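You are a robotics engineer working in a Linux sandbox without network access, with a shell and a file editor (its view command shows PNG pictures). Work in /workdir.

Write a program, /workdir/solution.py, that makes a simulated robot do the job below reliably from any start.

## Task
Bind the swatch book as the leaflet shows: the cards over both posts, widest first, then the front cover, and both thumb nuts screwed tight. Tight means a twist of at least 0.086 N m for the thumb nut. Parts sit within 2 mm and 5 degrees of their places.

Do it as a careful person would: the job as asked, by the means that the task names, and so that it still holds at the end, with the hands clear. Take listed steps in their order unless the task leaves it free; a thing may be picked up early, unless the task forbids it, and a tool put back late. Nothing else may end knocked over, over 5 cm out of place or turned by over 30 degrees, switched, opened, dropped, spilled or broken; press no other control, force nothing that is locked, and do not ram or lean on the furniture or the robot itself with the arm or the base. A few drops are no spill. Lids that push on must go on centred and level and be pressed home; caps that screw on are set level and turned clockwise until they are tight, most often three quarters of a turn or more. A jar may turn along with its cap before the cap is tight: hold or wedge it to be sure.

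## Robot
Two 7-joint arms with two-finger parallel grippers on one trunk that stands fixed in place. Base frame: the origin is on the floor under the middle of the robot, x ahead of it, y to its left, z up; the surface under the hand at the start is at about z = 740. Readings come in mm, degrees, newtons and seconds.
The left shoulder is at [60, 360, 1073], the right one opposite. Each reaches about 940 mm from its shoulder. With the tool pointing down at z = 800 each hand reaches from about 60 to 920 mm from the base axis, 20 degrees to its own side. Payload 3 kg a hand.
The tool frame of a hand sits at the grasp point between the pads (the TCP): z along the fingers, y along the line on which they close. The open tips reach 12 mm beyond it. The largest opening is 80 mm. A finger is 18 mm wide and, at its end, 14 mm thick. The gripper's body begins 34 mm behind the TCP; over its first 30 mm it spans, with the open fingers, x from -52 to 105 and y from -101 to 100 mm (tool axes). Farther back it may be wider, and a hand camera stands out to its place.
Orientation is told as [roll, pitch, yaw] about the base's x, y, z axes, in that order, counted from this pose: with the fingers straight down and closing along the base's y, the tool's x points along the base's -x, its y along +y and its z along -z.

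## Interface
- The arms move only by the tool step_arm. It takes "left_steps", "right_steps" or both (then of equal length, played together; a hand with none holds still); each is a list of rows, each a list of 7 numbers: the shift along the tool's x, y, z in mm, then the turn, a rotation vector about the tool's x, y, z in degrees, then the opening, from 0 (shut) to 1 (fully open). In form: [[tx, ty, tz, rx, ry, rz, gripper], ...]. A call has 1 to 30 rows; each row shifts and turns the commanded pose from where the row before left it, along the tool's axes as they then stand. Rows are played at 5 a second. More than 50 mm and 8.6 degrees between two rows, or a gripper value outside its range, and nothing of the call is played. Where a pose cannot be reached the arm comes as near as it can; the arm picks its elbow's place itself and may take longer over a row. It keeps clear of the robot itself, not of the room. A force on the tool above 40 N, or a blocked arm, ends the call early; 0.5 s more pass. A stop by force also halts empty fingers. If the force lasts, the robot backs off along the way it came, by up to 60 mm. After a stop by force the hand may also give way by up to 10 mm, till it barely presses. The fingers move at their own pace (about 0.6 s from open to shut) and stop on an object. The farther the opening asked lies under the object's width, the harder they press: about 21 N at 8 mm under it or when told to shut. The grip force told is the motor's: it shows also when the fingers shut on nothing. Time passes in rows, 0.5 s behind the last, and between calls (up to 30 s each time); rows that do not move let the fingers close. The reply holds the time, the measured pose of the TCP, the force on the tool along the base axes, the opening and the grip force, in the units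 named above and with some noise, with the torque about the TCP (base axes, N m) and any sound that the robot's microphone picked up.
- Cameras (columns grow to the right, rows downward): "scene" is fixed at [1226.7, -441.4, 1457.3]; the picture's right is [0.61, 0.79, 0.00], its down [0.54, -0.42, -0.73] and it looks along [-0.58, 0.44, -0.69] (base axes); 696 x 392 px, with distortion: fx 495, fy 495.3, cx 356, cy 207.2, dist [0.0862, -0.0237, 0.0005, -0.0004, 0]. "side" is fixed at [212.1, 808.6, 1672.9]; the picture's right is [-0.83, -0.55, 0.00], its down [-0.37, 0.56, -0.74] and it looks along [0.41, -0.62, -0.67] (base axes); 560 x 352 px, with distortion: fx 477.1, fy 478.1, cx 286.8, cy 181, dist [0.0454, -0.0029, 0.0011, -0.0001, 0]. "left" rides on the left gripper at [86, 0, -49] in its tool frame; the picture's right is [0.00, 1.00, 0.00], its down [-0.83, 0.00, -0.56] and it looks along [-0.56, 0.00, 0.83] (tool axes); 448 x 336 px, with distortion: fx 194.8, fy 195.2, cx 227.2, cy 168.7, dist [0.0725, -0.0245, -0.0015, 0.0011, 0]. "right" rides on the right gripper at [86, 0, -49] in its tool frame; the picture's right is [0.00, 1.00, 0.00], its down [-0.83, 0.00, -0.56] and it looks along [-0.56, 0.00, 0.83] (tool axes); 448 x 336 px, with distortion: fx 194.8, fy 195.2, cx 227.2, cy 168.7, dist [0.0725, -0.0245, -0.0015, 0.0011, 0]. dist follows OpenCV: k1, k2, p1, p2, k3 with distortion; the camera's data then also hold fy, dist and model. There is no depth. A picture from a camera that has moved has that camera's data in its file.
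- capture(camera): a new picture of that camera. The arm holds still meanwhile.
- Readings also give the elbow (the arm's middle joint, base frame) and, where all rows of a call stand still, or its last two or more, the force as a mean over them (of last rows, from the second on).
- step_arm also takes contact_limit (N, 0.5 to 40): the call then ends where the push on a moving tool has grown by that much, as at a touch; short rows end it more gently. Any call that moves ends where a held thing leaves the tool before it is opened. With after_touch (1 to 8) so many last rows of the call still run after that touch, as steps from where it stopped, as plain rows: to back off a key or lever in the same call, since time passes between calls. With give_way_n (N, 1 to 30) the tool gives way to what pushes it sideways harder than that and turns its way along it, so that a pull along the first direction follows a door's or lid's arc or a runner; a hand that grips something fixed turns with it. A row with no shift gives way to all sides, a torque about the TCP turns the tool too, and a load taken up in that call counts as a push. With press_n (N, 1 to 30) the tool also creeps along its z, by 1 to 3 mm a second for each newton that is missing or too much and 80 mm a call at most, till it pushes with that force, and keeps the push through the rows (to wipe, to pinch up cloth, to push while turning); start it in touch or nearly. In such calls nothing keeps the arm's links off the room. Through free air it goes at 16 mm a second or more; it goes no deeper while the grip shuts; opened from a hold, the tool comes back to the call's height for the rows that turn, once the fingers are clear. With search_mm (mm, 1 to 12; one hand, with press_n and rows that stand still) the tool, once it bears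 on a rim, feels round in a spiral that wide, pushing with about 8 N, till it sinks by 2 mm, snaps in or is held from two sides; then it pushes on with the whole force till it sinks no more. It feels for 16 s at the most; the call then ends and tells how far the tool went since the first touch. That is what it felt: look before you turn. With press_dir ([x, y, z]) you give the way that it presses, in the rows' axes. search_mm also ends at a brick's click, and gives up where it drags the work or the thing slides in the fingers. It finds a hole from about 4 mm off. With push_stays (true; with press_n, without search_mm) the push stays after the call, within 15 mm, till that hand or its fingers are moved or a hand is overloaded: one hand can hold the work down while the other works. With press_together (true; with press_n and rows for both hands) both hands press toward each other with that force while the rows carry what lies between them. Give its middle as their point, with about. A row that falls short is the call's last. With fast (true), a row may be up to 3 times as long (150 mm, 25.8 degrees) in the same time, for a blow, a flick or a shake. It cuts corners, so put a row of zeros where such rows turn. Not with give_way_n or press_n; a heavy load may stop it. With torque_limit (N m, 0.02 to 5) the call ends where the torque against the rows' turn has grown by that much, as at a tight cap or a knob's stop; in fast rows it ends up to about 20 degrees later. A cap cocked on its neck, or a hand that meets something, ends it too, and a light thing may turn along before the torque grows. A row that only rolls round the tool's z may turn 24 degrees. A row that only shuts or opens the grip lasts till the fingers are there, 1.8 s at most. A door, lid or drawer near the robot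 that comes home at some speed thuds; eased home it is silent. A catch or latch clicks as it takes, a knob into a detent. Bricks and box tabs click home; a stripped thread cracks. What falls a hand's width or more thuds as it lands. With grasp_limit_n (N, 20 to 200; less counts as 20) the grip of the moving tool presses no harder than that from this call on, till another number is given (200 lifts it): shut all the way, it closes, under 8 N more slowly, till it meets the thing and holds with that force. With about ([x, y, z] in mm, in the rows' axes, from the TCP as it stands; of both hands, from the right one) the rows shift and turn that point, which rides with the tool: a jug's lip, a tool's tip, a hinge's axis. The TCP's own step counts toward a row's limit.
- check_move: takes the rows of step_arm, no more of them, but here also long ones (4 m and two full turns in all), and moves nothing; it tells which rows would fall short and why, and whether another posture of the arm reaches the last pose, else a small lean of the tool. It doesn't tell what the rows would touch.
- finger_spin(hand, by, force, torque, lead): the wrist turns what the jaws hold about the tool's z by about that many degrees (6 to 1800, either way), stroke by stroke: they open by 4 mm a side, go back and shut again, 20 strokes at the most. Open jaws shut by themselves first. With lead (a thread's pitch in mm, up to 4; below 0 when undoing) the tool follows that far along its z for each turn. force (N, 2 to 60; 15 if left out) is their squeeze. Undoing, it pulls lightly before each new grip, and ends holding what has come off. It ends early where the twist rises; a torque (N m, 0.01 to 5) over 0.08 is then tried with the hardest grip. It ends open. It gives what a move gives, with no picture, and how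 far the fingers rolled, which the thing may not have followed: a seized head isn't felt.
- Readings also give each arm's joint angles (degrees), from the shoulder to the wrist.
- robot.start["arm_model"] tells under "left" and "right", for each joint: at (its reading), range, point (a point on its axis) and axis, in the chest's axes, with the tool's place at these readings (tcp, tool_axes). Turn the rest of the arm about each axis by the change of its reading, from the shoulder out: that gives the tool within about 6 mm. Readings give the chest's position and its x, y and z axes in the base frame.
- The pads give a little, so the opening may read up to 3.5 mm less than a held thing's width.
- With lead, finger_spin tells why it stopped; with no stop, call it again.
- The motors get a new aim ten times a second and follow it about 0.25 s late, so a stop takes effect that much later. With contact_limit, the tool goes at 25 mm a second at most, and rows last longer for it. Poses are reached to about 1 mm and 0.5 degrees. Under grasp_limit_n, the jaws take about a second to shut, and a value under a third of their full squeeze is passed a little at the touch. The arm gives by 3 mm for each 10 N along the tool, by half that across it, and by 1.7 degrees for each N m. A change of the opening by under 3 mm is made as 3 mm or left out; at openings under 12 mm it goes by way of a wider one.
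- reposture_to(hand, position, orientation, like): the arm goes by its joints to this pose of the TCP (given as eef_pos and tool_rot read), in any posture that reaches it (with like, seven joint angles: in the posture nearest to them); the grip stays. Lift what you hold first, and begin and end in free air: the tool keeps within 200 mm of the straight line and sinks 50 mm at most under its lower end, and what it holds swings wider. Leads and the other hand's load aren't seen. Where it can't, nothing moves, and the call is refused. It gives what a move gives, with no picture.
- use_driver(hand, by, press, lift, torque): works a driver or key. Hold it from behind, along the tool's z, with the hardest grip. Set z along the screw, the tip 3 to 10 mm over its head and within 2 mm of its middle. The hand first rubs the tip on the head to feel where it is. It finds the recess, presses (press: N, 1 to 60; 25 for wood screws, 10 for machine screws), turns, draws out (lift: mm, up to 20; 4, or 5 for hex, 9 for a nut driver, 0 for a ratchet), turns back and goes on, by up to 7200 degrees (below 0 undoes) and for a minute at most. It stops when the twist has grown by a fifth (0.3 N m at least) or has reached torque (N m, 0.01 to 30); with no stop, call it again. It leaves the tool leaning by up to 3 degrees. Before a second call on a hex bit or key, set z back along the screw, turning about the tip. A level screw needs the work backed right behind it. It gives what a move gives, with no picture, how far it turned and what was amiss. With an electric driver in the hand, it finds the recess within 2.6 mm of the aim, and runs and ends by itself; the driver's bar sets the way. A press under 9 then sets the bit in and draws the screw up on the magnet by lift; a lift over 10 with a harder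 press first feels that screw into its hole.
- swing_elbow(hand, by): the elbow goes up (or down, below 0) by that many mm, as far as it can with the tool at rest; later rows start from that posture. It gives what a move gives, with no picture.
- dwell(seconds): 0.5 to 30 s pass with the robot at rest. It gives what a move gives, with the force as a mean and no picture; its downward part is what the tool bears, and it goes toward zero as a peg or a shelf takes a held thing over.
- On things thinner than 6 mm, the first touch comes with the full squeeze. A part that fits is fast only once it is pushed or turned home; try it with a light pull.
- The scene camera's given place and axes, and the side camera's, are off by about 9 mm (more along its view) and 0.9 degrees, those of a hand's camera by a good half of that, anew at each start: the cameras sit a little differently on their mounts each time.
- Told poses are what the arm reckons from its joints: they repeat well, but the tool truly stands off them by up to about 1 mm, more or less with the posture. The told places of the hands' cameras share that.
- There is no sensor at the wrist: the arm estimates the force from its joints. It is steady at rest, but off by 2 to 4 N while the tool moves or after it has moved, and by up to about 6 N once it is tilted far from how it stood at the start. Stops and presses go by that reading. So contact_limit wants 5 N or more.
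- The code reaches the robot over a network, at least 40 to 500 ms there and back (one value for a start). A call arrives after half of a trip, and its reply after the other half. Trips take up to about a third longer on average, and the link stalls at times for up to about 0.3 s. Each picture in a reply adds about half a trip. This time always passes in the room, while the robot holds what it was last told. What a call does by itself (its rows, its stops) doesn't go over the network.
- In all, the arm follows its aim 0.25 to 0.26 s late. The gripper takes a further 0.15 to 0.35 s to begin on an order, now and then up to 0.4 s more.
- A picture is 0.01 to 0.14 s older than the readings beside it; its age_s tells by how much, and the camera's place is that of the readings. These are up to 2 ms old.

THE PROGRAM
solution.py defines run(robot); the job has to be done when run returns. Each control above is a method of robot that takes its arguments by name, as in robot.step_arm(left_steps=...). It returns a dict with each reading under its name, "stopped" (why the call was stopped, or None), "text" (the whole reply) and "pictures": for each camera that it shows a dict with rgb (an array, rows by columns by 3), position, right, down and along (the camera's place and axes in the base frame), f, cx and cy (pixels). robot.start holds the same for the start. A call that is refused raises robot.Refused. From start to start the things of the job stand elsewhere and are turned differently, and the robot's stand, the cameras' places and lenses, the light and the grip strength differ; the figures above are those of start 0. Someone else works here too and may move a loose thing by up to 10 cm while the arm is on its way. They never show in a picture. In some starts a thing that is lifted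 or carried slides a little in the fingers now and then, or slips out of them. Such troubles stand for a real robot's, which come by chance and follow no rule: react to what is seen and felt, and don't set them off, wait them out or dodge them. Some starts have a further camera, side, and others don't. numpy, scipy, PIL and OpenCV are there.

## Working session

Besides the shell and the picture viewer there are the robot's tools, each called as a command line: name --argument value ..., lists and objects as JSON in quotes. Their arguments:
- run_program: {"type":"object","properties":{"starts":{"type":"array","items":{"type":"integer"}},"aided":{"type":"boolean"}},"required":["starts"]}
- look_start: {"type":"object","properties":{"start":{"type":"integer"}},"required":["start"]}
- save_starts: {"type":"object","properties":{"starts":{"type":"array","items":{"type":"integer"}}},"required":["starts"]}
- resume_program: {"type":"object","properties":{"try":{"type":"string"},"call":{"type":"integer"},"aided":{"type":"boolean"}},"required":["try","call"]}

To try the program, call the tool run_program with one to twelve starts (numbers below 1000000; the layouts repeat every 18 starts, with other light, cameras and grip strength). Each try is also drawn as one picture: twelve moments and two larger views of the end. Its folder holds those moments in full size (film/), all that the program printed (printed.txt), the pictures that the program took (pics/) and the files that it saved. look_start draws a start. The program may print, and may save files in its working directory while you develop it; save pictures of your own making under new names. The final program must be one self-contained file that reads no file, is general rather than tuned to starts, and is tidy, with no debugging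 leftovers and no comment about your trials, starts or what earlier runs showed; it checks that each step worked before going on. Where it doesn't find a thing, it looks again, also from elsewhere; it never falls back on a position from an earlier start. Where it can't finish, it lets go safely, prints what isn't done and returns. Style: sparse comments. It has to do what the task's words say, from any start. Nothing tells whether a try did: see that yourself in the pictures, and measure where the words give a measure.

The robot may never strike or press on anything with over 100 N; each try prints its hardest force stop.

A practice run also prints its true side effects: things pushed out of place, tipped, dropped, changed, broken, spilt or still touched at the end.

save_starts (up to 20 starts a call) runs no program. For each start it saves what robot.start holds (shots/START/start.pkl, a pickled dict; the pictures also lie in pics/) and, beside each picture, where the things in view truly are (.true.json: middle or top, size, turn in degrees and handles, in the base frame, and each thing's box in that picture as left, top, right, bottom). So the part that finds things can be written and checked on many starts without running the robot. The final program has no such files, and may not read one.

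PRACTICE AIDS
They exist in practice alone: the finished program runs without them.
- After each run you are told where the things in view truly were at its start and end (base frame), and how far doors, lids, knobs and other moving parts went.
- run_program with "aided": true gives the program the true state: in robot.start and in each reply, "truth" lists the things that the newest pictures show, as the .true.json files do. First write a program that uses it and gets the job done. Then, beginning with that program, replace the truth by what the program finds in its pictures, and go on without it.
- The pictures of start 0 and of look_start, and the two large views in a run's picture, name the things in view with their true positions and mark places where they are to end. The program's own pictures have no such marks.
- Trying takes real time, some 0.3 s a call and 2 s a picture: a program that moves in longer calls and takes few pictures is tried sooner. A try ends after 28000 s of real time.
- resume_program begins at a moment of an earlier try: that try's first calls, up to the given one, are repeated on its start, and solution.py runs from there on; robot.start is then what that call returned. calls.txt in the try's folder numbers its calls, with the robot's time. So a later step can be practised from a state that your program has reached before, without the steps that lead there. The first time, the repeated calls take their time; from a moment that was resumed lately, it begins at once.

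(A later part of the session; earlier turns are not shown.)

run_program --starts '[0,1,2,9,5,6]' --aided true

```text
start 0: the program ran to its end; ended at 702 s after 345 calls; force stops 0; side effects: none; picture: runs/010_start0/film.png
truly, at the start (base frame, mm): purple swatch card middle [760.0, -255.0, 755.0], turned 0.0 degrees; orange swatch card middle [665.0, 245.0, 755.0], turned -90.0 degrees; green swatch card middle [855.0, 245.0, 755.0], turned -90.0 degrees; yellow swatch card middle [760.0, -345.0, 755.0], turned 0.0 degrees; red swatch card middle [760.0, -165.0, 755.0], turned 0.0 degrees; front cover middle [760.0, 245.0, 755.0], turned -90.0 degrees; thumb nut middle [675.0, 42.0, 752.0], turned -90.0 degrees; thumb nut middle [675.0, -52.0, 752.0], turned -90.0 degrees; swatch project board middle [760.0, -5.0, 747.0], turned -90.0 degrees; back cover middle [790.0, -5.0, 761.0], turned -90.0 degrees
truly, at the end (base frame, mm): purple swatch card middle [794.0, -7.0, 751.0], turned -90.0 degrees; orange swatch card middle [796.0, -7.0, 754.0], turned -90.0 degrees; green swatch card middle [799.0, -6.0, 757.0], turned -90.0 degrees; yellow swatch card middle [801.0, -6.0, 760.0], turned -90.0 degrees; red swatch card middle [804.0, -6.0, 763.0], turned -90.0 degrees; front cover middle [806.0, -6.0, 766.0], turned -90.0 degrees; thumb nut middle [811.0, 45.0, 774.0], turned 108.0 degrees; thumb nut middle [811.0, -59.0, 774.0], turned -61.0 degrees
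4] g 32.2 0.0
  r 660.4 [809.9, -60.3, 784.3] [-0.1, -15.7, 66.8] e [ 0.2 -0.5  0.1] F [-1.1, -1.5, 3.2] T [0.2, -0.01, 0.01] g 19.2 8.1
  r 663.9 [809.3, -58.4, 783.8] [-0.1, -16.4, -23.4] e [0.1 0.3 0.7] F [-0.5, 1.1, 3.5] T [0.36, -0.12, 0.06] g 19.2 8.5
  r 667.5 [809.7, -60.8, 785.0] [-0.1, -16.0, 67.2] e [ 0.  -1.   0.9] F [-0.3, -2.0, 3.4] T [0.05, 0.12, 0.22] g 32.2 0.1
# 73 nturn [([810.0, -59.0, 775.0], 142.0, 0, [1.0, 0.0, 10.0])] [790.0, -7.0, 761.0] 0
  r 669.3 [809.6, -60.7, 784.7] [0.0, -16.1, 66.8] e [-0.1 -0.9  0.6] F [-1.1, -2.2, 2.9] T [0.2, 0.08, 0.1] g 19.0 8.6
  r 672.4 [809.0, -58.0, 784.3] [-0.1, -16.1, -23.6] e [-0.2  0.7  1.2] F [-2.8, 1.1, 2.9] T [0.42, -0.06, -0.09] g 19.2 8.3
  r 675.8 [809.9, -60.8, 784.5] [-0.3, -15.8, 66.9] e [ 0.2 -1.   0.4] F [0.2, -3.7, 2.5] T [0.33, 0.29, -0.04] g 32.2 0.0
  r 677.4 [809.9, -60.5, 784.6] [-0.4, -15.7, 66.8] e [ 0.2 -0.7  0.5] F [-0.4, -3.1, 2.8] T [0.41, 0.24, 0.01] g 19.2 8.1
  r 680.5 [808.8, -58.2, 784.1] [-0.1, -16.4, -23.5] e [-0.4  0.5  1. ] F [-1.2, 2.0, 4.1] T [0.24, 0.08, -0.13] g 19.2 7.8
  r 684.4 [810.2, -60.9, 784.3] [-0.3, -15.7, 67.2] e [ 0.5 -1.1  0.2] F [-1.2, -1.0, 2.6] T [0.35, -0.03, -0.06] g 32.2 0.1
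  r 685.9 [809.8, -60.7, 784.6] [-0.4, -15.7, 67.0] e [ 0.1 -0.9  0.5] F [-1.8, -1.9, 2.7] T [0.28, -0.08, -0.21] g 19.2 8.5
  r 687.2 [809.4, -60.3, 784.2] [-0.4, -15.9, 54.2] e [ 0.2 -1.6  1.1] F [-1.0, -1.1, 3.2] T [0.21, 0.08, 0.11] g 19.2 8.4 stopped in row 3 (right hand): the torque grew by the amount asked; the commanded pose is now the measured one
  r 690.1 [809.5, -60.0, 784.6] [0.0, -16.2, 67.2] e [-0.2 -0.2  0.5] F [-2.0, -1.4, 2.6] T [0.12, 0.0, -0.08] g 32.2 0.0
  r 691.6 [809.6, -60.0, 783.9] [0.0, -16.2, 67.0] e [-0.1 -0.2 -0.2] F [-2.3, -2.4, 2.8] T [0.18, 0.05, -0.1] g 19.6 8.4
  r 692.8 [809.8, -59.9, 783.7] [0.0, -16.4, 57.5] e [ 0.6 -1.2  0.6] F [-2.0, -3.0, 3.5] T [0.12, -0.11, 0.04] g 19.7 8.3 stopped in row 3 (right hand): the torque grew by the amount asked; the commanded pose is now the measured one
  r 695.9 [809.6, -60.1, 783.8] [0.2, -16.1, 67.0] e [-0.1 -0.3 -0.3] F [-0.1, -2.2, 3.0] T [0.08, 0.22, 0.4] g 31.6 0.0
  r 697.2 [809.5, -59.6, 809.1] [0.3, -16.1, 66.9] e [-0.2  0.2  0. ] F [-1.7, -2.0, 3.2] T [0.26, -0.02, 0.19] g 59.6 0.0
# 74 ndone [([811.0, -59.0, 774.0], -61.0, 0, [9.0, -1.0, 34.0])] [791.0, -7.0, 761.0] 0
  r 701.7 [480.4, -400.3, 960.0] [0.1, 0.0, 0.1] e [ 0.4 -0.3  0. ] F [-0.1, -1.6, 4.0] T [0.08, 0.23, -0.02] g 59.6 0.1

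start 1: the program ran to its end; ended at 523 s after 260 calls; force stops 0; side effects: none; picture: runs/010_start1/film.png
truly, at the start (base frame, mm): purple swatch card middle [760.0, -155.0, 755.0], turned 0.0 degrees; orange swatch card middle [665.0, 345.0, 755.0], turned -90.0 degrees; green swatch card middle [855.0, 345.0, 755.0], turned -90.0 degrees; yellow swatch card middle [760.0, -245.0, 755.0], turned 0.0 degrees; red swatch card middle [760.0, -65.0, 755.0], turned 0.0 degrees; front cover middle [760.0, 345.0, 755.0], turned -90.0 degrees; thumb nut middle [667.0, 128.0, 752.0], turned 95.0 degrees; thumb nut middle [664.0, 49.0, 752.0], turned 69.0 degrees; swatch project board middle [760.0, 95.0, 747.0], turned -90.0 degrees; back cover middle [790.0, 95.0, 761.0], turned -90.0 degrees
truly, at the end (base frame, mm): purple swatch card middle [792.0, 92.0, 751.0], turned -90.0 degrees; orange swatch card middle [795.0, 92.0, 754.0], turned -90.0 degrees; green swatch card middle [797.0, 92.0, 757.0], turned -90.0 degrees; yellow swatch card middle [649.0, 39.0, 756.0], turned 114.0 degrees; red swatch card middle [803.0, 92.0, 760.0], turned -90.0 degrees; front cover middle [806.0, 92.0, 763.0], turned -90.0 degrees; thumb nut middle [810.0, 145.0, 773.0], turned 104.0 degrees; thumb nut middle [665.0, 51.0, 752.0], turned 90.0 degrees
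9.5] e [-0.1 -1.5  0.4] F [-0.6, -1.2, 0.2] T [0.2, -0.02, 0.11] g 32.3 0.0
  l 480.6 [809.2, 144.9, 784.6] [-1.0, -15.1, 29.1] e [-0.1 -1.7  0.5] F [-1.0, -1.1, 0.0] T [0.15, -0.06, 0.03] g 19.4 7.7
  l 484.5 [809.7, 147.1, 783.6] [-1.1, -16.9, -61.2] e [ 0.1 -0.6  0.5] F [0.7, 2.5, -1.9] T [-0.03, 0.03, -0.05] g 19.4 7.7
  l 487.6 [809.0, 144.7, 784.3] [-1.2, -15.2, 29.1] e [-0.3 -1.9  0.2] F [1.1, -0.5, -0.4] T [0.04, 0.25, 0.08] g 32.3 0.0
  l 489.1 [809.1, 144.9, 784.4] [-1.1, -15.3, 29.0] e [-0.2 -1.7  0.3] F [1.3, -0.4, -0.3] T [0.02, 0.25, 0.08] g 19.4 7.7
  l 492.2 [809.4, 146.7, 783.8] [-0.8, -17.0, -61.0] e [-0.2 -1.   0.7] F [1.2, 3.4, -0.8] T [-0.01, 0.11, -0.14] g 19.4 8.0
  l 495.1 [809.0, 144.3, 785.1] [-1.0, -15.0, 29.1] e [-0.3 -2.3  1. ] F [-0.6, -1.6, -0.7] T [0.23, -0.11, -0.02] g 32.3 0.1
  l 496.5 [809.4, 145.3, 809.4] [-1.2, -14.9, 29.1] e [ 0.1 -1.3  0.3] F [0.4, -0.7, 0.2] T [0.14, 0.16, 0.04] g 60.0 0.0
# 67 ndone [([810.0, 145.0, 773.0], 104.0, 0, [9.0, 0.0, 35.0])] [790.0, 93.0, 761.0] 0
== nut left (25.49620681821773, np.float64(47.07323136575993), np.float64(93.5265255771356))
  l 501.6 [810.0, 43.3, 805.4] [0.6, 31.1, 97.6] e [-0.8 -0.7  2.5] F [0.1, -1.2, -3.1] T [-0.11, 0.14, -0.16] g 60.0 0.2
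# 68 post [] [790.0, 93.0, 761.0] 0
  l 504.2 [663.0, 50.3, 801.8] [0.6, 31.1, 97.7] e [-0.8 -0.2  3.9] F [-0.3, -0.8, -1.9] T [-0.08, 0.14, 0.06] g 44.1 0.1
# 69 npre [([664.0, 48.0, 752.0], 69.0, 0, [-24.0, -1.0, 44.0])] [790.0, 93.0, 761.0] 0
  l 506.3 [663.2, 49.9, 770.9] [0.8, 31.2, 97.8] e [-0.6 -0.6  8. ] F [-2.1, -0.6, 7.2] T [0.03, 0.4, 0.05] g 44.5 0.9
# 70 nat [([664.0, 48.0, 752.0], 69.0, 0, [-8.0, -1.0, 17.0])] [790.0, 93.0, 761.0] 0
  l 511.3 [665.5, 49.6, 775.1] [0.3, 31.5, 97.8] e [ 1.7 -0.9 12.2] F [-0.1, -1.3, 13.6] T [-0.12, 0.23, -0.14] g 18.6 7.1
  l 513.2 [663.2, 50.8, 808.7] [0.6, 31.3, 97.9] e [-0.6  0.3  3.8] F [0.0, -2.5, -3.4] T [0.03, 0.11, -0.16] g 15.2 0.1
  l 515.6 [809.6, 43.3, 800.0] [0.6, 31.3, 97.8] e [-1.2 -0.7  3.1] F [-0.8, -1.5, -2.6] T [-0.05, 0.04, 0.02] g 15.2 0.1
# 71 nover [([810.0, 145.0, 773.0], 104.0, 0, [-100.0, -14.0, -29.0])] [790.0, 93.0, 761.0] 0
LOST
  l 517.8 [810.2, 43.8, 859.7] [0.6, 31.3, 97.9] e [-0.6 -0.2  2.8] F [0.1, -0.7, -2.9] T [-0.2, 0.17, -0.07] g 80.2 0.1
# 72 nlost [([810.0, 145.0, 773.0], 104.0, 0, [-131.0, -14.0, 22.0])] [790.0, 93.0, 761.0] 0
  l 523.3 [482.9, 405.0, 956.6] [-1.1, 0.3, -0.4] e [ 2.9  5.  -3.4] F [-0.8, -1.2, -0.9] T [0.24, 0.03, -0.08] g 80.2 0.1

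start 2: the program ran to its end; ended at 673 s after 331 calls; force stops 0; side effects: none; picture: runs/010_start2/film.png
truly, at the start (base frame, mm): purple swatch card middle [710.0, -355.0, 755.0], turned 0.0 degrees; orange swatch card middle [615.0, 145.0, 755.0], turned -90.0 degrees; green swatch card middle [805.0, 145.0, 755.0], turned -90.0 degrees; yellow swatch card middle [710.0, -445.0, 755.0], turned 0.0 degrees; red swatch card middle [710.0, -265.0, 755.0], turned 0.0 degrees; front cover middle [710.0, 145.0, 755.0], turned -90.0 degrees; thumb nut middle [625.0, -58.0, 752.0], turned -90.0 degrees; thumb nut middle [612.0, -128.0, 752.0], turned 70.0 degrees; swatch project board middle [710.0, -105.0, 747.0], turned -90.0 degrees; back cover middle [740.0, -105.0, 761.0], turned -90.0 degrees
truly, at the end (base frame, mm): purple swatch card middle [742.0, -104.0, 751.0], turned -90.0 degrees; orange swatch card middle [745.0, -104.0, 754.0], turned -90.0 degrees; green swatch card middle [747.0, -104.0, 757.0], turned -90.0 degrees; yellow swatch card middle [750.0, -104.0, 760.0], turned -90.0 degrees; red swatch card middle [752.0, -104.0, 763.0], turned -90.0 degrees; front cover middle [755.0, -104.0, 766.0], turned -90.0 degrees; thumb nut middle [759.0, -53.0, 774.0], turned -97.0 degrees; thumb nut middle [760.0, -157.0, 774.0], turned 50.0 degrees; swatch project board middle [710.0, -105.0, 747.0], turned -90.0 degrees; back cover middle [739.0, -105.0, 761.0], turned -90.0 degrees
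19.0 14.8
  r 636.5 [759.5, -158.1, 784.9] [-0.4, -16.6, -28.9] e [ 0.2 -1.5  1.8] F [0.9, -1.8, 4.7] T [-0.02, 0.34, -0.1] g 19.0 14.5
  r 639.2 [759.4, -158.0, 785.0] [-0.7, -15.5, 61.4] e [-0.2 -0.3  0.9] F [0.6, 1.7, -0.4] T [-0.16, 0.09, -0.04] g 32.0 0.1
# 68 nturn [([760.0, -157.0, 774.0], 166.0, 0, [2.0, 0.0, 11.0])] [740.0, -105.0, 761.0] 0
  r 640.8 [759.3, -158.2, 784.7] [-0.6, -15.6, 61.1] e [-0.3 -0.5  0.6] F [0.9, 1.1, 1.0] T [-0.12, 0.14, 0.04] g 19.0 14.7
  r 643.8 [759.3, -157.9, 784.8] [-0.4, -16.7, -28.9] e [ 0.  -1.3  1.7] F [-0.8, -2.2, 2.9] T [-0.09, 0.1, 0.0] g 19.0 15.0
  r 646.6 [759.7, -158.3, 784.7] [-0.7, -15.3, 61.5] e [ 0.1 -0.6  0.6] F [0.8, 0.8, 0.0] T [-0.06, 0.08, 0.06] g 32.0 0.0
  r 648.4 [759.6, -158.2, 784.4] [-0.7, -15.9, 61.3] e [-0.  -0.5  0.3] F [0.4, 1.4, -0.1] T [-0.09, 0.03, 0.0] g 19.0 14.5
  r 650.1 [759.6, -157.9, 783.9] [-0.6, -16.0, 30.3] e [ 0.3 -1.3  0.8] F [-0.2, 1.2, 0.7] T [0.05, 0.05, 0.03] g 19.2 15.0 stopped in row 6 (right hand): the torque grew by the amount asked; the commanded pose is now the measured one
  r 652.6 [759.8, -158.1, 784.4] [-0.2, -16.1, 61.3] e [ 0.2 -0.4  0.3] F [3.3, 2.0, -1.3] T [-0.18, 0.36, 0.09] g 32.2 0.0
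  r 654.1 [759.5, -157.6, 784.5] [-0.2, -16.2, 61.2] e [-0.1  0.1  0.4] F [2.6, 2.0, -1.3] T [-0.16, 0.31, 0.06] g 19.2 14.4
  r 658.7 [759.8, -158.0, 783.5] [0.1, -16.0, -15.9] e [ 0.5 -1.4  0.4] F [1.0, -2.0, 1.0] T [0.27, 0.12, 0.02] g 19.2 14.8 stopped in row 11 (right hand): the torque grew by the amount asked; the commanded pose is now the measured one
  r 661.5 [759.9, -157.8, 784.4] [-0.1, -15.8, 61.3] e [ 0.3 -0.1  0.3] F [0.9, 1.7, 0.9] T [-0.19, 0.1, -0.04] g 32.2 0.0
  r 662.9 [759.5, -157.7, 784.2] [0.0, -15.8, 61.3] e [-0.1  0.   0.1] F [0.5, 1.2, 0.8] T [-0.21, 0.13, 0.0] g 19.2 14.6
  r 664.0 [759.4, -157.5, 783.9] [0.0, -16.1, 51.3] e [ 0.1 -0.9  0.8] F [1.0, -0.5, 1.4] T [0.09, 0.12, -0.02] g 19.4 16.1 stopped in row 3 (right hand): the torque grew by the amount asked; the commanded pose is now the measured one
  r 667.4 [759.1, -157.3, 783.9] [0.0, -15.8, 61.0] e [-0.5  0.4 -0.2] F [1.0, 1.2, 2.7] T [-0.26, 0.22, 0.03] g 32.4 0.1
  r 669.3 [759.8, -157.5, 809.1] [0.0, -15.8, 61.0] e [0.2 0.2 0. ] F [0.1, 0.2, 1.3] T [-0.04, 0.05, 0.01] g 60.4 0.1
# 69 ndone [([760.0, -157.0, 774.0], 50.0, 0, [9.0, 0.0, 34.0])] [739.0, -105.0, 761.0] 0
  r 673.1 [480.1, -400.1, 960.7] [0.0, -0.2, 0.1] e [ 0.1 -0.1  0.7] F [-0.1, 1.0, -0.5] T [-0.08, 0.0, 0.02] g 60.4 0.1

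start 9: the program ran to its end; ended at 697 s after 333 calls; force stops 1, the hardest at 40 N; side effects: none; picture: runs/010_start9/film.png
truly, at the start (base frame, mm): purple swatch card middle [760.0, -305.0, 755.0], turned 0.0 degrees; orange swatch card middle [665.0, 195.0, 755.0], turned -90.0 degrees; green swatch card middle [855.0, 195.0, 755.0], turned -90.0 degrees; yellow swatch card middle [760.0, -395.0, 755.0], turned 0.0 degrees; red swatch card middle [760.0, -215.0, 755.0], turned 0.0 degrees; front cover middle [760.0, 195.0, 755.0], turned -90.0 degrees; thumb nut middle [675.0, -8.0, 752.0], turned -90.0 degrees; thumb nut middle [678.0, -71.0, 752.0], turned 41.0 degrees; swatch project board middle [760.0, -55.0, 747.0], turned -90.0 degrees; back cover middle [790.0, -55.0, 761.0], turned -90.0 degrees
truly, at the end (base frame, mm): purple swatch card middle [794.0, -58.0, 751.0], turned -90.0 degrees; orange swatch card middle [797.0, -57.0, 754.0], turned -90.0 degrees; green swatch card middle [799.0, -57.0, 757.0], turned -90.0 degrees; yellow swatch card middle [801.0, -57.0, 760.0], turned -90.0 degrees; red swatch card middle [803.0, -57.0, 763.0], turned -90.0 degrees; front cover middle [807.0, -57.0, 766.0], turned -89.0 degrees; thumb nut middle [811.0, -5.0, 774.0], turned -88.0 degrees; thumb nut middle [810.0, -109.0, 774.0], turned 27.0 degrees
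0.09, 0.33, 0.37] g 32.0 0.0 stops so far: 1, the hardest at 40 N
# 68 nturn [([810.0, -109.0, 774.0], 105.0, 0, [2.0, 1.0, 11.0])] [790.0, -57.0, 761.0] 0
  r 660.8 [810.1, -109.6, 785.2] [-0.5, -15.4, 63.7] e [ 0.5 -0.9  1.1] F [-0.7, 1.4, -0.8] T [-0.06, 0.19, 0.34] g 19.1 11.5 stops so far: 1, the hardest at 40 N
  r 663.9 [810.2, -108.4, 785.0] [-0.3, -16.4, -26.6] e [ 0.9 -0.8  1.9] F [0.8, 4.5, -0.5] T [0.1, 0.16, 0.23] g 19.5 12.8 stops so far: 1, the hardest at 40 N
  r 667.5 [810.5, -110.6, 785.2] [-0.4, -15.4, 63.6] e [ 0.9 -1.9  1.1] F [0.6, 1.7, 0.6] T [-0.17, 0.29, 0.31] g 32.3 0.0 stops so far: 1, the hardest at 40 N
  r 669.0 [810.1, -110.1, 785.0] [-0.4, -15.5, 63.6] e [ 0.5 -1.4  0.9] F [0.4, 1.9, -1.4] T [-0.15, 0.33, 0.37] g 19.5 11.7 stops so far: 1, the hardest at 40 N
  r 672.0 [809.7, -108.2, 784.4] [-0.4, -16.6, -26.5] e [ 0.4 -0.6  1.3] F [-1.1, 5.0, -0.2] T [0.07, 0.26, 0.26] g 19.5 13.6 stops so far: 1, the hardest at 40 N
  r 674.9 [810.2, -109.5, 785.6] [-0.8, -15.5, 64.0] e [ 0.6 -0.8  1.5] F [-0.9, 0.5, -0.5] T [0.0, 0.34, 0.2] g 32.3 0.1 stops so far: 1, the hardest at 40 N
  r 676.4 [810.3, -109.5, 784.6] [-0.7, -15.6, 63.8] e [ 0.7 -0.8  0.5] F [-1.2, 2.0, 0.0] T [0.09, 0.17, 0.21] g 19.5 10.8 stops so far: 1, the hardest at 40 N
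  r 680.6 [810.3, -108.3, 784.2] [-0.3, -16.5, -26.5] e [ 1.  -0.7  1.1] F [-0.1, 5.6, -1.1] T [-0.02, 0.17, 0.27] g 19.5 12.0 stops so far: 1, the hardest at 40 N
  r 683.7 [809.9, -110.5, 785.4] [-0.3, -15.4, 63.5] e [ 0.3 -1.8  1.3] F [-0.9, 1.7, 1.8] T [-0.28, 0.3, 0.24] g 31.4 0.1 stops so far: 1, the hardest at 40 N
  r 685.1 [809.8, -110.0, 785.0] [-0.3, -15.4, 63.5] e [ 0.2 -1.3  0.9] F [-1.9, 1.6, 0.6] T [-0.01, 0.16, 0.22] g 19.5 11.5 stops so far: 1, the hardest at 40 N
  r 688.6 [810.0, -108.4, 784.0] [-0.5, -16.3, -26.8] e [ 0.7 -0.8  0.9] F [-0.1, 4.6, 0.0] T [-0.2, 0.26, 0.08] g 19.5 11.7 stops so far: 1, the hardest at 40 N
  r 691.4 [810.0, -110.8, 784.6] [-0.8, -15.4, 63.6] e [ 0.4 -2.1  0.5] F [1.0, 0.6, -1.2] T [0.03, 0.37, 0.26] g 31.4 0.1 stops so far: 1, the hardest at 40 N
  r 692.6 [809.8, -109.6, 809.7] [-0.7, -15.4, 63.4] e [ 0.2 -0.9  0.6] F [0.3, 1.4, -0.2] T [0.0, 0.35, 0.2] g 59.4 0.0 stops so far: 1, the hardest at 40 N
# 69 ndone [([810.0, -109.0, 774.0], 27.0, 0, [9.0, 1.0, 35.0])] [791.0, -57.0, 761.0] 0
  r 696.7 [479.0, -397.6, 963.6] [-0.8, -0.3, -0.2] e [-1.   2.4  3.6] F [0.3, 3.0, -1.2] T [-0.21, 0.34, 0.14] g 59.4 0.2 stops so far: 1, the hardest at 40 N

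start 5: the program ran to its end; ended at 673 s after 334 calls; force stops 0; side effects: none; picture: runs/010_start5/film.png
truly, at the start (base frame, mm): purple swatch card middle [710.0, -205.0, 755.0], turned 0.0 degrees; orange swatch card middle [615.0, 295.0, 755.0], turned -90.0 degrees; green swatch card middle [805.0, 295.0, 755.0], turned -90.0 degrees; yellow swatch card middle [710.0, -295.0, 755.0], turned 0.0 degrees; red swatch card middle [710.0, -115.0, 755.0], turned 0.0 degrees; front cover middle [710.0, 295.0, 755.0], turned -90.0 degrees; thumb nut middle [644.0, 94.0, 752.0], turned 60.0 degrees; thumb nut middle [633.0, 11.0, 752.0], turned -152.0 degrees; swatch project board middle [710.0, 45.0, 747.0], turned -90.0 degrees; back cover middle [740.0, 45.0, 761.0], turned -90.0 degrees
truly, at the end (base frame, mm): purple swatch card middle [744.0, 43.0, 751.0], turned -90.0 degrees; orange swatch card middle [745.0, 43.0, 754.0], turned -90.0 degrees; green swatch card middle [748.0, 43.0, 757.0], turned -90.0 degrees; yellow swatch card middle [751.0, 43.0, 760.0], turned -90.0 degrees; red swatch card middle [753.0, 43.0, 763.0], turned -90.0 degrees; front cover middle [756.0, 44.0, 766.0], turned -90.0 degrees; thumb nut middle [760.0, 96.0, 774.0], turned -74.0 degrees; thumb nut middle [760.0, -8.0, 774.0], turned -174.0 degrees
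.18, 0.05, -0.04] g 32.0 0.1
  r 632.5 [760.5, -9.7, 784.9] [-0.4, -15.6, 71.4] e [ 0.8 -0.9  0.7] F [0.4, -0.5, 0.5] T [0.03, 0.15, -0.04] g 19.2 15.2
  r 635.5 [760.0, -9.1, 785.0] [-0.4, -16.6, -18.7] e [ 0.8 -1.4  1.9] F [-0.7, -0.7, 4.1] T [-0.08, -0.02, -0.04] g 19.2 15.4
  r 638.3 [760.6, -9.7, 784.9] [-0.7, -15.5, 72.0] e [ 0.9 -0.9  0.8] F [0.4, 0.5, 1.9] T [-0.06, 0.02, 0.01] g 32.0 0.1
# 68 nturn [([760.0, -8.0, 774.0], -35.0, 0, [2.0, 1.0, 11.0])] [740.0, 44.0, 761.0] 0
  r 639.9 [760.3, -9.6, 785.0] [-0.7, -15.6, 71.1] e [ 0.6 -0.8  0.9] F [0.4, 0.3, 1.4] T [-0.13, 0.04, 0.03] g 19.2 15.5
  r 642.9 [760.2, -9.3, 784.9] [-0.7, -16.5, -18.6] e [ 1.  -1.6  1.8] F [0.6, 0.3, 4.5] T [-0.12, 0.13, -0.03] g 19.2 15.6
  r 645.7 [760.7, -9.6, 785.0] [-0.7, -15.4, 71.7] e [ 1.  -0.8  0.9] F [-2.0, -0.1, 1.8] T [-0.07, -0.19, 0.02] g 32.0 0.0
  r 647.1 [760.4, -9.9, 784.6] [-0.6, -15.5, 71.4] e [ 0.7 -1.1  0.5] F [0.7, 1.4, 0.5] T [-0.16, 0.02, 0.08] g 19.2 12.0
  r 650.9 [759.4, -9.0, 783.8] [-0.7, -16.5, -9.5] e [ 0.2 -1.3  0.7] F [-1.0, 0.8, 1.2] T [-0.04, -0.03, 0.0] g 19.2 15.6 stopped in row 12 (right hand): the torque grew by the amount asked; the commanded pose is now the measured one
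  r 653.7 [760.0, -8.1, 784.9] [0.0, -15.8, 72.0] e [0.3 0.7 0.8] F [-0.1, -0.2, 1.2] T [-0.12, 0.01, 0.1] g 32.0 0.0
  r 655.1 [760.0, -9.0, 784.4] [0.1, -15.8, 71.7] e [ 0.3 -0.2  0.3] F [0.4, 0.9, 1.9] T [-0.24, 0.1, 0.11] g 19.2 15.2
  r 658.5 [759.4, -8.4, 783.6] [0.0, -16.2, -18.2] e [ 0.2 -0.7  0.5] F [2.2, -2.1, 3.1] T [-0.1, 0.25, 0.0] g 19.2 15.7
  r 661.7 [760.1, -8.7, 784.6] [-0.2, -15.7, 71.8] e [0.4 0.1 0.5] F [-0.9, 0.9, 2.0] T [-0.21, -0.1, -0.08] g 32.4 0.1
  r 662.9 [759.9, -8.6, 784.5] [-0.1, -15.7, 71.7] e [0.2 0.2 0.4] F [-0.2, 1.6, 1.9] T [-0.28, -0.02, -0.09] g 19.2 14.9
  r 664.9 [759.7, -9.6, 783.7] [-0.1, -16.3, 43.0] e [ 0.5 -1.9  0.6] F [-0.1, 0.1, 2.8] T [-0.19, -0.03, -0.08] g 19.2 15.6 stopped in row 5 (right hand): the torque grew by the amount asked; the commanded pose is now the measured one
  r 667.5 [759.5, -7.7, 784.8] [0.1, -16.0, 71.9] e [-0.2  1.1  0.7] F [0.0, 1.3, 1.9] T [-0.25, 0.03, 0.06] g 32.4 0.0
  r 668.8 [759.8, -8.6, 808.9] [0.2, -16.1, 71.6] e [ 0.1  0.2 -0.2] F [0.8, 0.2, 1.7] T [-0.08, 0.15, 0.1] g 60.4 0.1
# 69 ndone [([760.0, -8.0, 774.0], -174.0, 0, [9.0, -0.0, 34.0])] [740.0, 44.0, 761.0] 0
  r 673.0 [480.5, -399.8, 959.9] [0.0, -0.1, 0.1] e [ 0.5  0.2 -0.1] F [0.7, -1.1, 0.3] T [-0.03, 0.07, 0.05] g 60.4 0.0

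start 6: the program ran to its end; ended at 683 s after 336 calls; force stops 0; side effects: none; picture: runs/010_start6/film.png
truly, at the start (base frame, mm): purple swatch card middle [710.0, -255.0, 755.0], turned 0.0 degrees; orange swatch card middle [615.0, 245.0, 755.0], turned -90.0 degrees; green swatch card middle [805.0, 245.0, 755.0], turned -90.0 degrees; yellow swatch card middle [710.0, -345.0, 755.0], turned 0.0 degrees; red swatch card middle [710.0, -165.0, 755.0], turned 0.0 degrees; front cover middle [710.0, 245.0, 755.0], turned -90.0 degrees; thumb nut middle [613.0, 26.0, 752.0], turned 146.0 degrees; thumb nut middle [616.0, -71.0, 752.0], turned -117.0 degrees; swatch project board middle [710.0, -5.0, 747.0], turned -90.0 degrees; back cover middle [740.0, -5.0, 761.0], turned -90.0 degrees
truly, at the end (base frame, mm): purple swatch card middle [742.0, -7.0, 751.0], turned -91.0 degrees; orange swatch card middle [744.0, -7.0, 754.0], turned -90.0 degrees; green swatch card middle [747.0, -7.0, 757.0], turned -90.0 degrees; yellow swatch card middle [749.0, -7.0, 760.0], turned -91.0 degrees; red swatch card middle [752.0, -7.0, 763.0], turned -90.0 degrees; front cover middle [755.0, -7.0, 766.0], turned -90.0 degrees; thumb nut middle [759.0, 45.0, 774.0], turned 118.0 degrees; thumb nut middle [759.0, -59.0, 775.0], turned 7.0 degrees
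2.2 0.0
  r 644.3 [759.0, -59.8, 784.5] [0.0, -16.4, 68.2] e [ 0.3 -0.   0.3] F [0.7, -0.4, 0.0] T [0.05, -0.08, 0.14] g 19.3 23.8
  r 647.4 [758.5, -58.5, 784.4] [0.2, -16.3, -21.9] e [0.3 0.2 1.3] F [0.3, -0.1, 2.9] T [0.04, 0.08, 0.15] g 19.3 23.8
  r 650.3 [758.9, -60.2, 784.7] [-0.2, -15.7, 68.7] e [ 0.2 -0.4  0.6] F [0.4, -0.4, -0.1] T [0.13, -0.17, -0.15] g 32.2 0.0
# 69 nturn [([759.0, -59.0, 775.0], -142.0, 0, [2.0, 0.0, 10.0])] [739.0, -7.0, 761.0] 0
  r 652.1 [759.0, -60.0, 784.7] [-0.1, -15.8, 68.4] e [ 0.3 -0.2  0.6] F [-1.1, -0.9, -0.7] T [0.15, -0.29, -0.09] g 19.1 23.5
  r 653.5 [758.8, -59.9, 784.7] [-0.1, -16.0, 53.0] e [ 0.6 -1.2  1.6] F [1.9, -0.1, 0.1] T [0.03, -0.16, 0.16] g 19.1 23.8 stopped in row 3 (right hand): the torque grew by the amount asked; the commanded pose is now the measured one
  r 656.0 [759.0, -59.4, 784.6] [0.1, -15.9, 68.4] e [0.3 0.4 0.5] F [-0.1, -0.2, -0.2] T [0.12, -0.16, 0.18] g 32.2 0.1
  r 657.7 [758.9, -60.1, 784.4] [0.2, -15.9, 68.2] e [ 0.2 -0.3  0.3] F [0.1, -1.7, -0.7] T [0.48, -0.03, 0.08] g 19.1 20.5
  r 661.5 [758.5, -58.5, 784.4] [0.2, -15.9, -21.8] e [0.3 0.2 1.3] F [0.7, -0.3, 4.3] T [-0.04, 0.06, 0.15] g 19.1 20.9
  r 664.4 [758.6, -59.0, 784.3] [-0.3, -16.1, 68.4] e [-0.1  0.8  0.2] F [1.1, 0.8, -0.4] T [-0.02, -0.16, 0.26] g 32.0 0.1
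  r 665.7 [759.1, -59.8, 784.2] [-0.2, -16.2, 68.1] e [ 0.4 -0.   0.1] F [0.5, 1.8, -0.3] T [-0.1, -0.1, 0.19] g 19.1 20.7
  r 669.1 [758.6, -58.6, 784.2] [0.0, -16.3, -21.8] e [0.4 0.1 1.1] F [0.5, -2.2, 3.7] T [0.19, -0.02, 0.26] g 19.1 20.9
  r 672.0 [758.5, -59.1, 784.5] [-0.4, -16.0, 68.8] e [-0.2  0.7  0.4] F [0.7, 0.1, 0.4] T [-0.02, -0.14, -0.06] g 32.0 0.0
  r 673.7 [758.8, -60.2, 783.9] [-0.3, -16.0, 68.1] e [ 0.1 -0.4 -0.2] F [0.7, -0.8, -1.4] T [0.16, -0.18, 0.03] g 19.1 20.1
  r 675.2 [758.6, -60.0, 783.9] [-0.3, -16.2, 52.0] e [ 0.4 -1.3  0.8] F [1.2, 0.0, 1.6] T [-0.04, 0.07, 0.16] g 19.1 19.9 stopped in row 3 (right hand): the torque grew by the amount asked; the commanded pose is now the measured one
  r 677.9 [758.0, -59.1, 784.3] [-0.2, -16.1, 68.5] e [-0.7  0.7  0.2] F [-0.9, -0.8, 1.9] T [0.16, -0.27, -0.05] g 32.0 0.0
  r 679.1 [758.5, -59.3, 809.6] [-0.1, -16.2, 68.2] e [-0.2  0.5  0.5] F [0.3, -0.6, -0.5] T [0.09, -0.14, 0.0] g 60.0 0.0
# 70 ndone [([759.0, -59.0, 775.0], 7.0, 0, [9.0, -0.0, 33.0])] [739.0, -7.0, 761.0] 0
  r 683.3 [480.4, -399.5, 959.6] [0.0, -0.2, 0.3] e [ 0.4  0.5 -0.4] F [-0.7, 0.3, 0.1] T [-0.04, -0.24, 0.1] g 60.0 0.1
```

```bash
cd /workdir; ls runs; grep -E "GRIP|MOVED|LOST" runs/01*/printed.txt | cut -c6- | tr '\n' ' '
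```

```text
002_start0
003_start7
004_start3
005_start3
006_start3
007_start3
008_start3
009_start3
010_start0
010_start1
010_start2
010_start5
010_start6
010_start9
010_start0/printed.txt:GRIP 16.4 010_start0/printed.txt:GRIP 16.7 010_start0/printed.txt:LOST 010_start1/printed.txt:GRIP 13.1 010_start1/printed.txt:GRIP 15.6 010_start1/printed.txt:LOST 010_start1/printed.txt:LOST 010_start1/printed.txt:LOST 010_start2/printed.txt:GRIP 28.8 010_start2/printed.txt:GRIP 29.0 010_start5/printed.txt:GRIP 28.4 010_start5/printed.txt:GRIP 28.6 010_start6/printed.txt:GRIP 31.7 010_start6/printed.txt:GRIP 31.9 010_start6/printed.txt:MOVED 010_start9/printed.txt:GRIP 22.2 010_start9/printed.txt:GRIP 22.5 
```

```bash
cd /workdir
for s in 0 1; do echo START $s; grep -E "^(#|==|LOST|MOVED)" runs/010_start$s/printed.txt | grep -vE "survey|calib| pre | at |nturn|npre|nat|post" | sed -E 's/\.0([],)])/\1/g; s/np.float64//g; s/([0-9]\.[0-9])[0-9]+/\1/g; s/ swatch card//; s/\)\] \[7.*//' | cut -c1-80 | awk '{printf "%s%s", (/^==/?"\n":" "), $0}' | sed -E 's/[][(),]//g'; echo; done; grep -B1 MOVED runs/010_start6/printed.txt | cut -c1-150; grep -m1 -B6 "stops so far" runs/010_start9/printed.txt | sed -E 's/ T \[[^]]*\]//' | cut -c1-260
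```

```text
START 0

== purple right 0 12 30 0 19.5 14.2 0 # 12 lifted 760 -255 792 0 0 28 -0 13 # 13 over 793 -6 751 -90 0 20 -0 44 LOST # 14 lost 793 -6 751 -90 0 7 0 103
== purple right 0 24 30 0 20.8 24.0 0 # 17 lifted 793 -6 788 -90 0 23 -0 24 # 18 over 794 -5 784 -90 0 23 0 25 # 19 down 794 -5 772 -90 0 23 0 25 # 20 placed 794 -6 751 -90 0 -1 0 75
== orange left 180 24 30 0 26.2 18.5 0 # 23 lifted 665 245 792 -90 0 25 0 19 # 24 over 797 -4 781 -90 4 24 -0 22 # 25 down 795 -5 769 -90 4 24 0 22 # 26 placed 795 -5 754 -90 0 3 0 68
== green left 180 24 38 0 14.6 18.7 4.5 # 29 lifted 855 245 791 -90 0 31 0 24 # 30 over 799 -4 784 -90 0 31 -0 24 # 31 down 798 -5 772 -90 0 31 0 24 # 32 placed 798 -5 757 -90 0 11 3 69
== yellow right 0 18 10 3.5 23.5 16.0 0 # 35 lifted 760 -345 791 0 0 8 1 11 # 36 over 801 -6 782 -90 4 7 0 12 # 37 down 800 -6 770 -90 4 7 -0 12 # 38 placed 801 -6 760 -90 0 -7 -3 55
== red left 180 35 38 0 19.3 18.8 0 # 41 lifted 760 -164 793 0 1 27 -0 26 # 42 over 804 -5 783 -90 2 27 -0 27 # 43 down 803 -5 771 -90 2 26 1 27 # 44 placed 803 -5 763 -90 0 2 1 62
== front cover left 180 35 38 0 42.8 16.2 0 # 47 lifted 759 244 791 -90 1 27 0 28 # 48 over 806 -5 784 -89 1 27 0 27 # 49 down 806 -6 772 -89 1 27 0 28 # 50 placed 806 -6 766 -90 0 4 -1 61
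== nut left 39.2 35.2 0 # 54 nover 812 47 786 -90 0 1 -0 10 # 55 ntouch 813 47 782 -90 0 1 -1 10 # 56 nseat 810 46 778 -98 0 1 -0 8 # 57 nset 810 46 778 -98 0 7 -0 32 # 62 ndone 810 45 774 109 0 10 -2 34
== nut right 29.5 46.8 91.8 # 66 nover 809 -58 785 -90 1 -6 -0 11 # 67 ntouch 809 -56 782 -89 1 -5 -1 10 # 68 nseat 809 -59 778 -83 0 -6 -1 10 # 69 nset 810 -59 778 -83 0 -18 1 32 # 74 ndone 811 -59 774 -61 0 9 -1 34
START 1

== purple left 180 30 38 0 20.6 40.1 0 # 12 lifted 760 -155 792 0 1 29 0 25 # 13 over 793 94 785 -91 1 30 1 25 # 14 down 793 94 773 -91 1 30 1 25 # 15 placed 793 95 751 -90 0 1 1 75
== orange left 180 24 20 0 29.8 34.1 0 # 18 lifted 665 345 791 -90 0 16 0 15 # 19 over 796 95 784 -90 0 15 0 15 # 20 down 796 95 772 -90 0 15 0 16 # 21 placed 796 95 754 -90 0 -6 0 65
== green left 180 12 20 0 17.1 21.5 4.5 # 24 lifted 855 345 792 -90 1 18 0 13 # 25 over 798 94 785 -90 1 19 0 14 # 26 down 798 95 773 -90 1 18 1 13 # 27 placed 798 95 757 -90 0 7 5 63
== yellow right 0 6 20 0 46.1 30.6 0 # 30 lifted 760 -244 792 0 1 19 0 7 # 31 over 760 -153 768 0 1 19 0 7 # 32 down 760 -156 756 0 1 19 -0 7 # 33 placed 760 -156 755 0 0 15 -0 43
== yellow left 180 30 38 0 20.0 41.0 0 # 36 lifted 760 -156 791 0 0 28 -0 27 # 37 over 648 41 756 117 24 -7 -11 47 LOST # 38 lost 648 41 756 117 24 -37 -12 99
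== yellow left 180 24 20 0 39.2 33.6 0 # 41 lifted 645 39 755 116 21 -4 -3 57 # 42 over 645 39 755 116 21 54 156 64 LOST # 43 lost 645 39 755 116 21 30 156 119
== red left 180 24 20 0 18.1 33.3 0 # 46 lifted 760 -65 792 0 1 15 -0 14 # 47 over 802 95 784 -90 0 15 1 15 # 48 down 802 94 772 -90 0 16 1 15 # 49 placed 804 95 760 -90 0 -4 -1 58
== front cover left 180 24 20 0 39.5 32.7 0 # 52 lifted 759 345 793 -89 3 16 0 14 # 53 over 805 95 784 -89 2 16 1 16 # 54 down 805 95 772 -89 3 16 1 15 # 55 placed 806 95 763 -91 0 -2 -1 56
== nut left 71.8 28.7 0 # 59 nover 812 147 786 95 0 1 -0 10 # 60 ntouch 812 149 782 95 0 1 -0 10 # 61 nseat 811 147 778 89 2 1 -1 8 # 62 nset 810 147 778 89 0 9 -1 33 # 67 ndone 810 145 773 104 0 9 0 35
== nut left 25.4 47.0 93.5 # 71 nover 810 145 773 104 0 -100 -14 -29 LOST # 72 nlost 810 145 773 104 0 -131 -14 22
# 59 npre [([600.0, -126.0, 752.0], -113.0, 0, [-71.0, -8.0, 13.0])] [740.0, -6.0, 761.0] 0
MOVED
  l 183.1 [480.1, 400.5, 959.6] [0.1, 0.0, -0.1] e [ 0.1  0.5 -0.4] F [1.3, -1.8, -0.4] g 46.5 0.0
== nut right (21.37330075346506, np.float64(40.05558338062349), np.float64(0.0))
  r 187.8 [809.1, -1.0, 801.1] [0.0, -15.8, 25.3] e [-1.2  1.9 -1. ] F [-1.3, 0.6, 0.1] g 60.4 0.1
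# 46 post [] [790.0, -55.0, 761.0] 0
  r 190.3 [673.1, -7.0, 797.3] [0.1, -15.8, 25.3] e [-1.2  1.4  0.2] F [-2.2, 1.5, 1.7] g 44.6 0.1
# 47 npre [([675.0, -8.0, 752.0], -90.0, 0, [11.0, -2.0, 44.0])] [790.0, -55.0, 761.0] 0
  r 192.1 [672.2, -7.5, 761.7] [0.0, -15.6, 25.3] e [-2.1  0.9 -0.4] F [-4.6, -1.5, 4.7] g 44.2 0.1 stops so far: 1, the hardest at 40 N stopped in row 5 (right hand): the force on the tool passed its limit at 40 N (the readings are from after the stop); the c
```

```bash
cd /workdir; cat > dev/show.py <<'E'
import sys, cv2, numpy as np, pickle
# cols scale run:idx,idx run:tag
cols, sc = int(sys.argv[1]), float(sys.argv[2]); ims = []
for a in sys.argv[3:]:
    r, ids = a.split(':'); D = pickle.load(open(f'/workdir/runs/{r}/data.pkl', 'rb'))[1]
    for k in ids.split(','):
        for i in ([int(k)] if k.lstrip('-').isdigit() else [j for j, d in enumerate(D) if d['tag'] == k]):
            im = np.ascontiguousarray(D[i]['pic']['rgb'][..., ::-1]); im = cv2.resize(im, (int(448*sc), int(336*sc)), interpolation=cv2.INTER_CUBIC if sc > 1 else cv2.INTER_AREA)
            cv2.putText(im, f'{r[9:]}:{i} {D[i]["tag"]}', (3, 14), 0, .5, (255, 0, 255), 1); ims.append(im)
while len(ims) % cols: ims.append(np.zeros_like(ims[0]))
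cv2.imwrite('/tmp/m.png', np.vstack([np.hstack(ims[i:i+cols]) for i in range(0, len(ims), cols)]))
E
python3 dev/show.py 4 0.85 010_start1:0,38,43,56,57,59,62,68 010_start0:64,66,68,69
```

```text
(no output)
```

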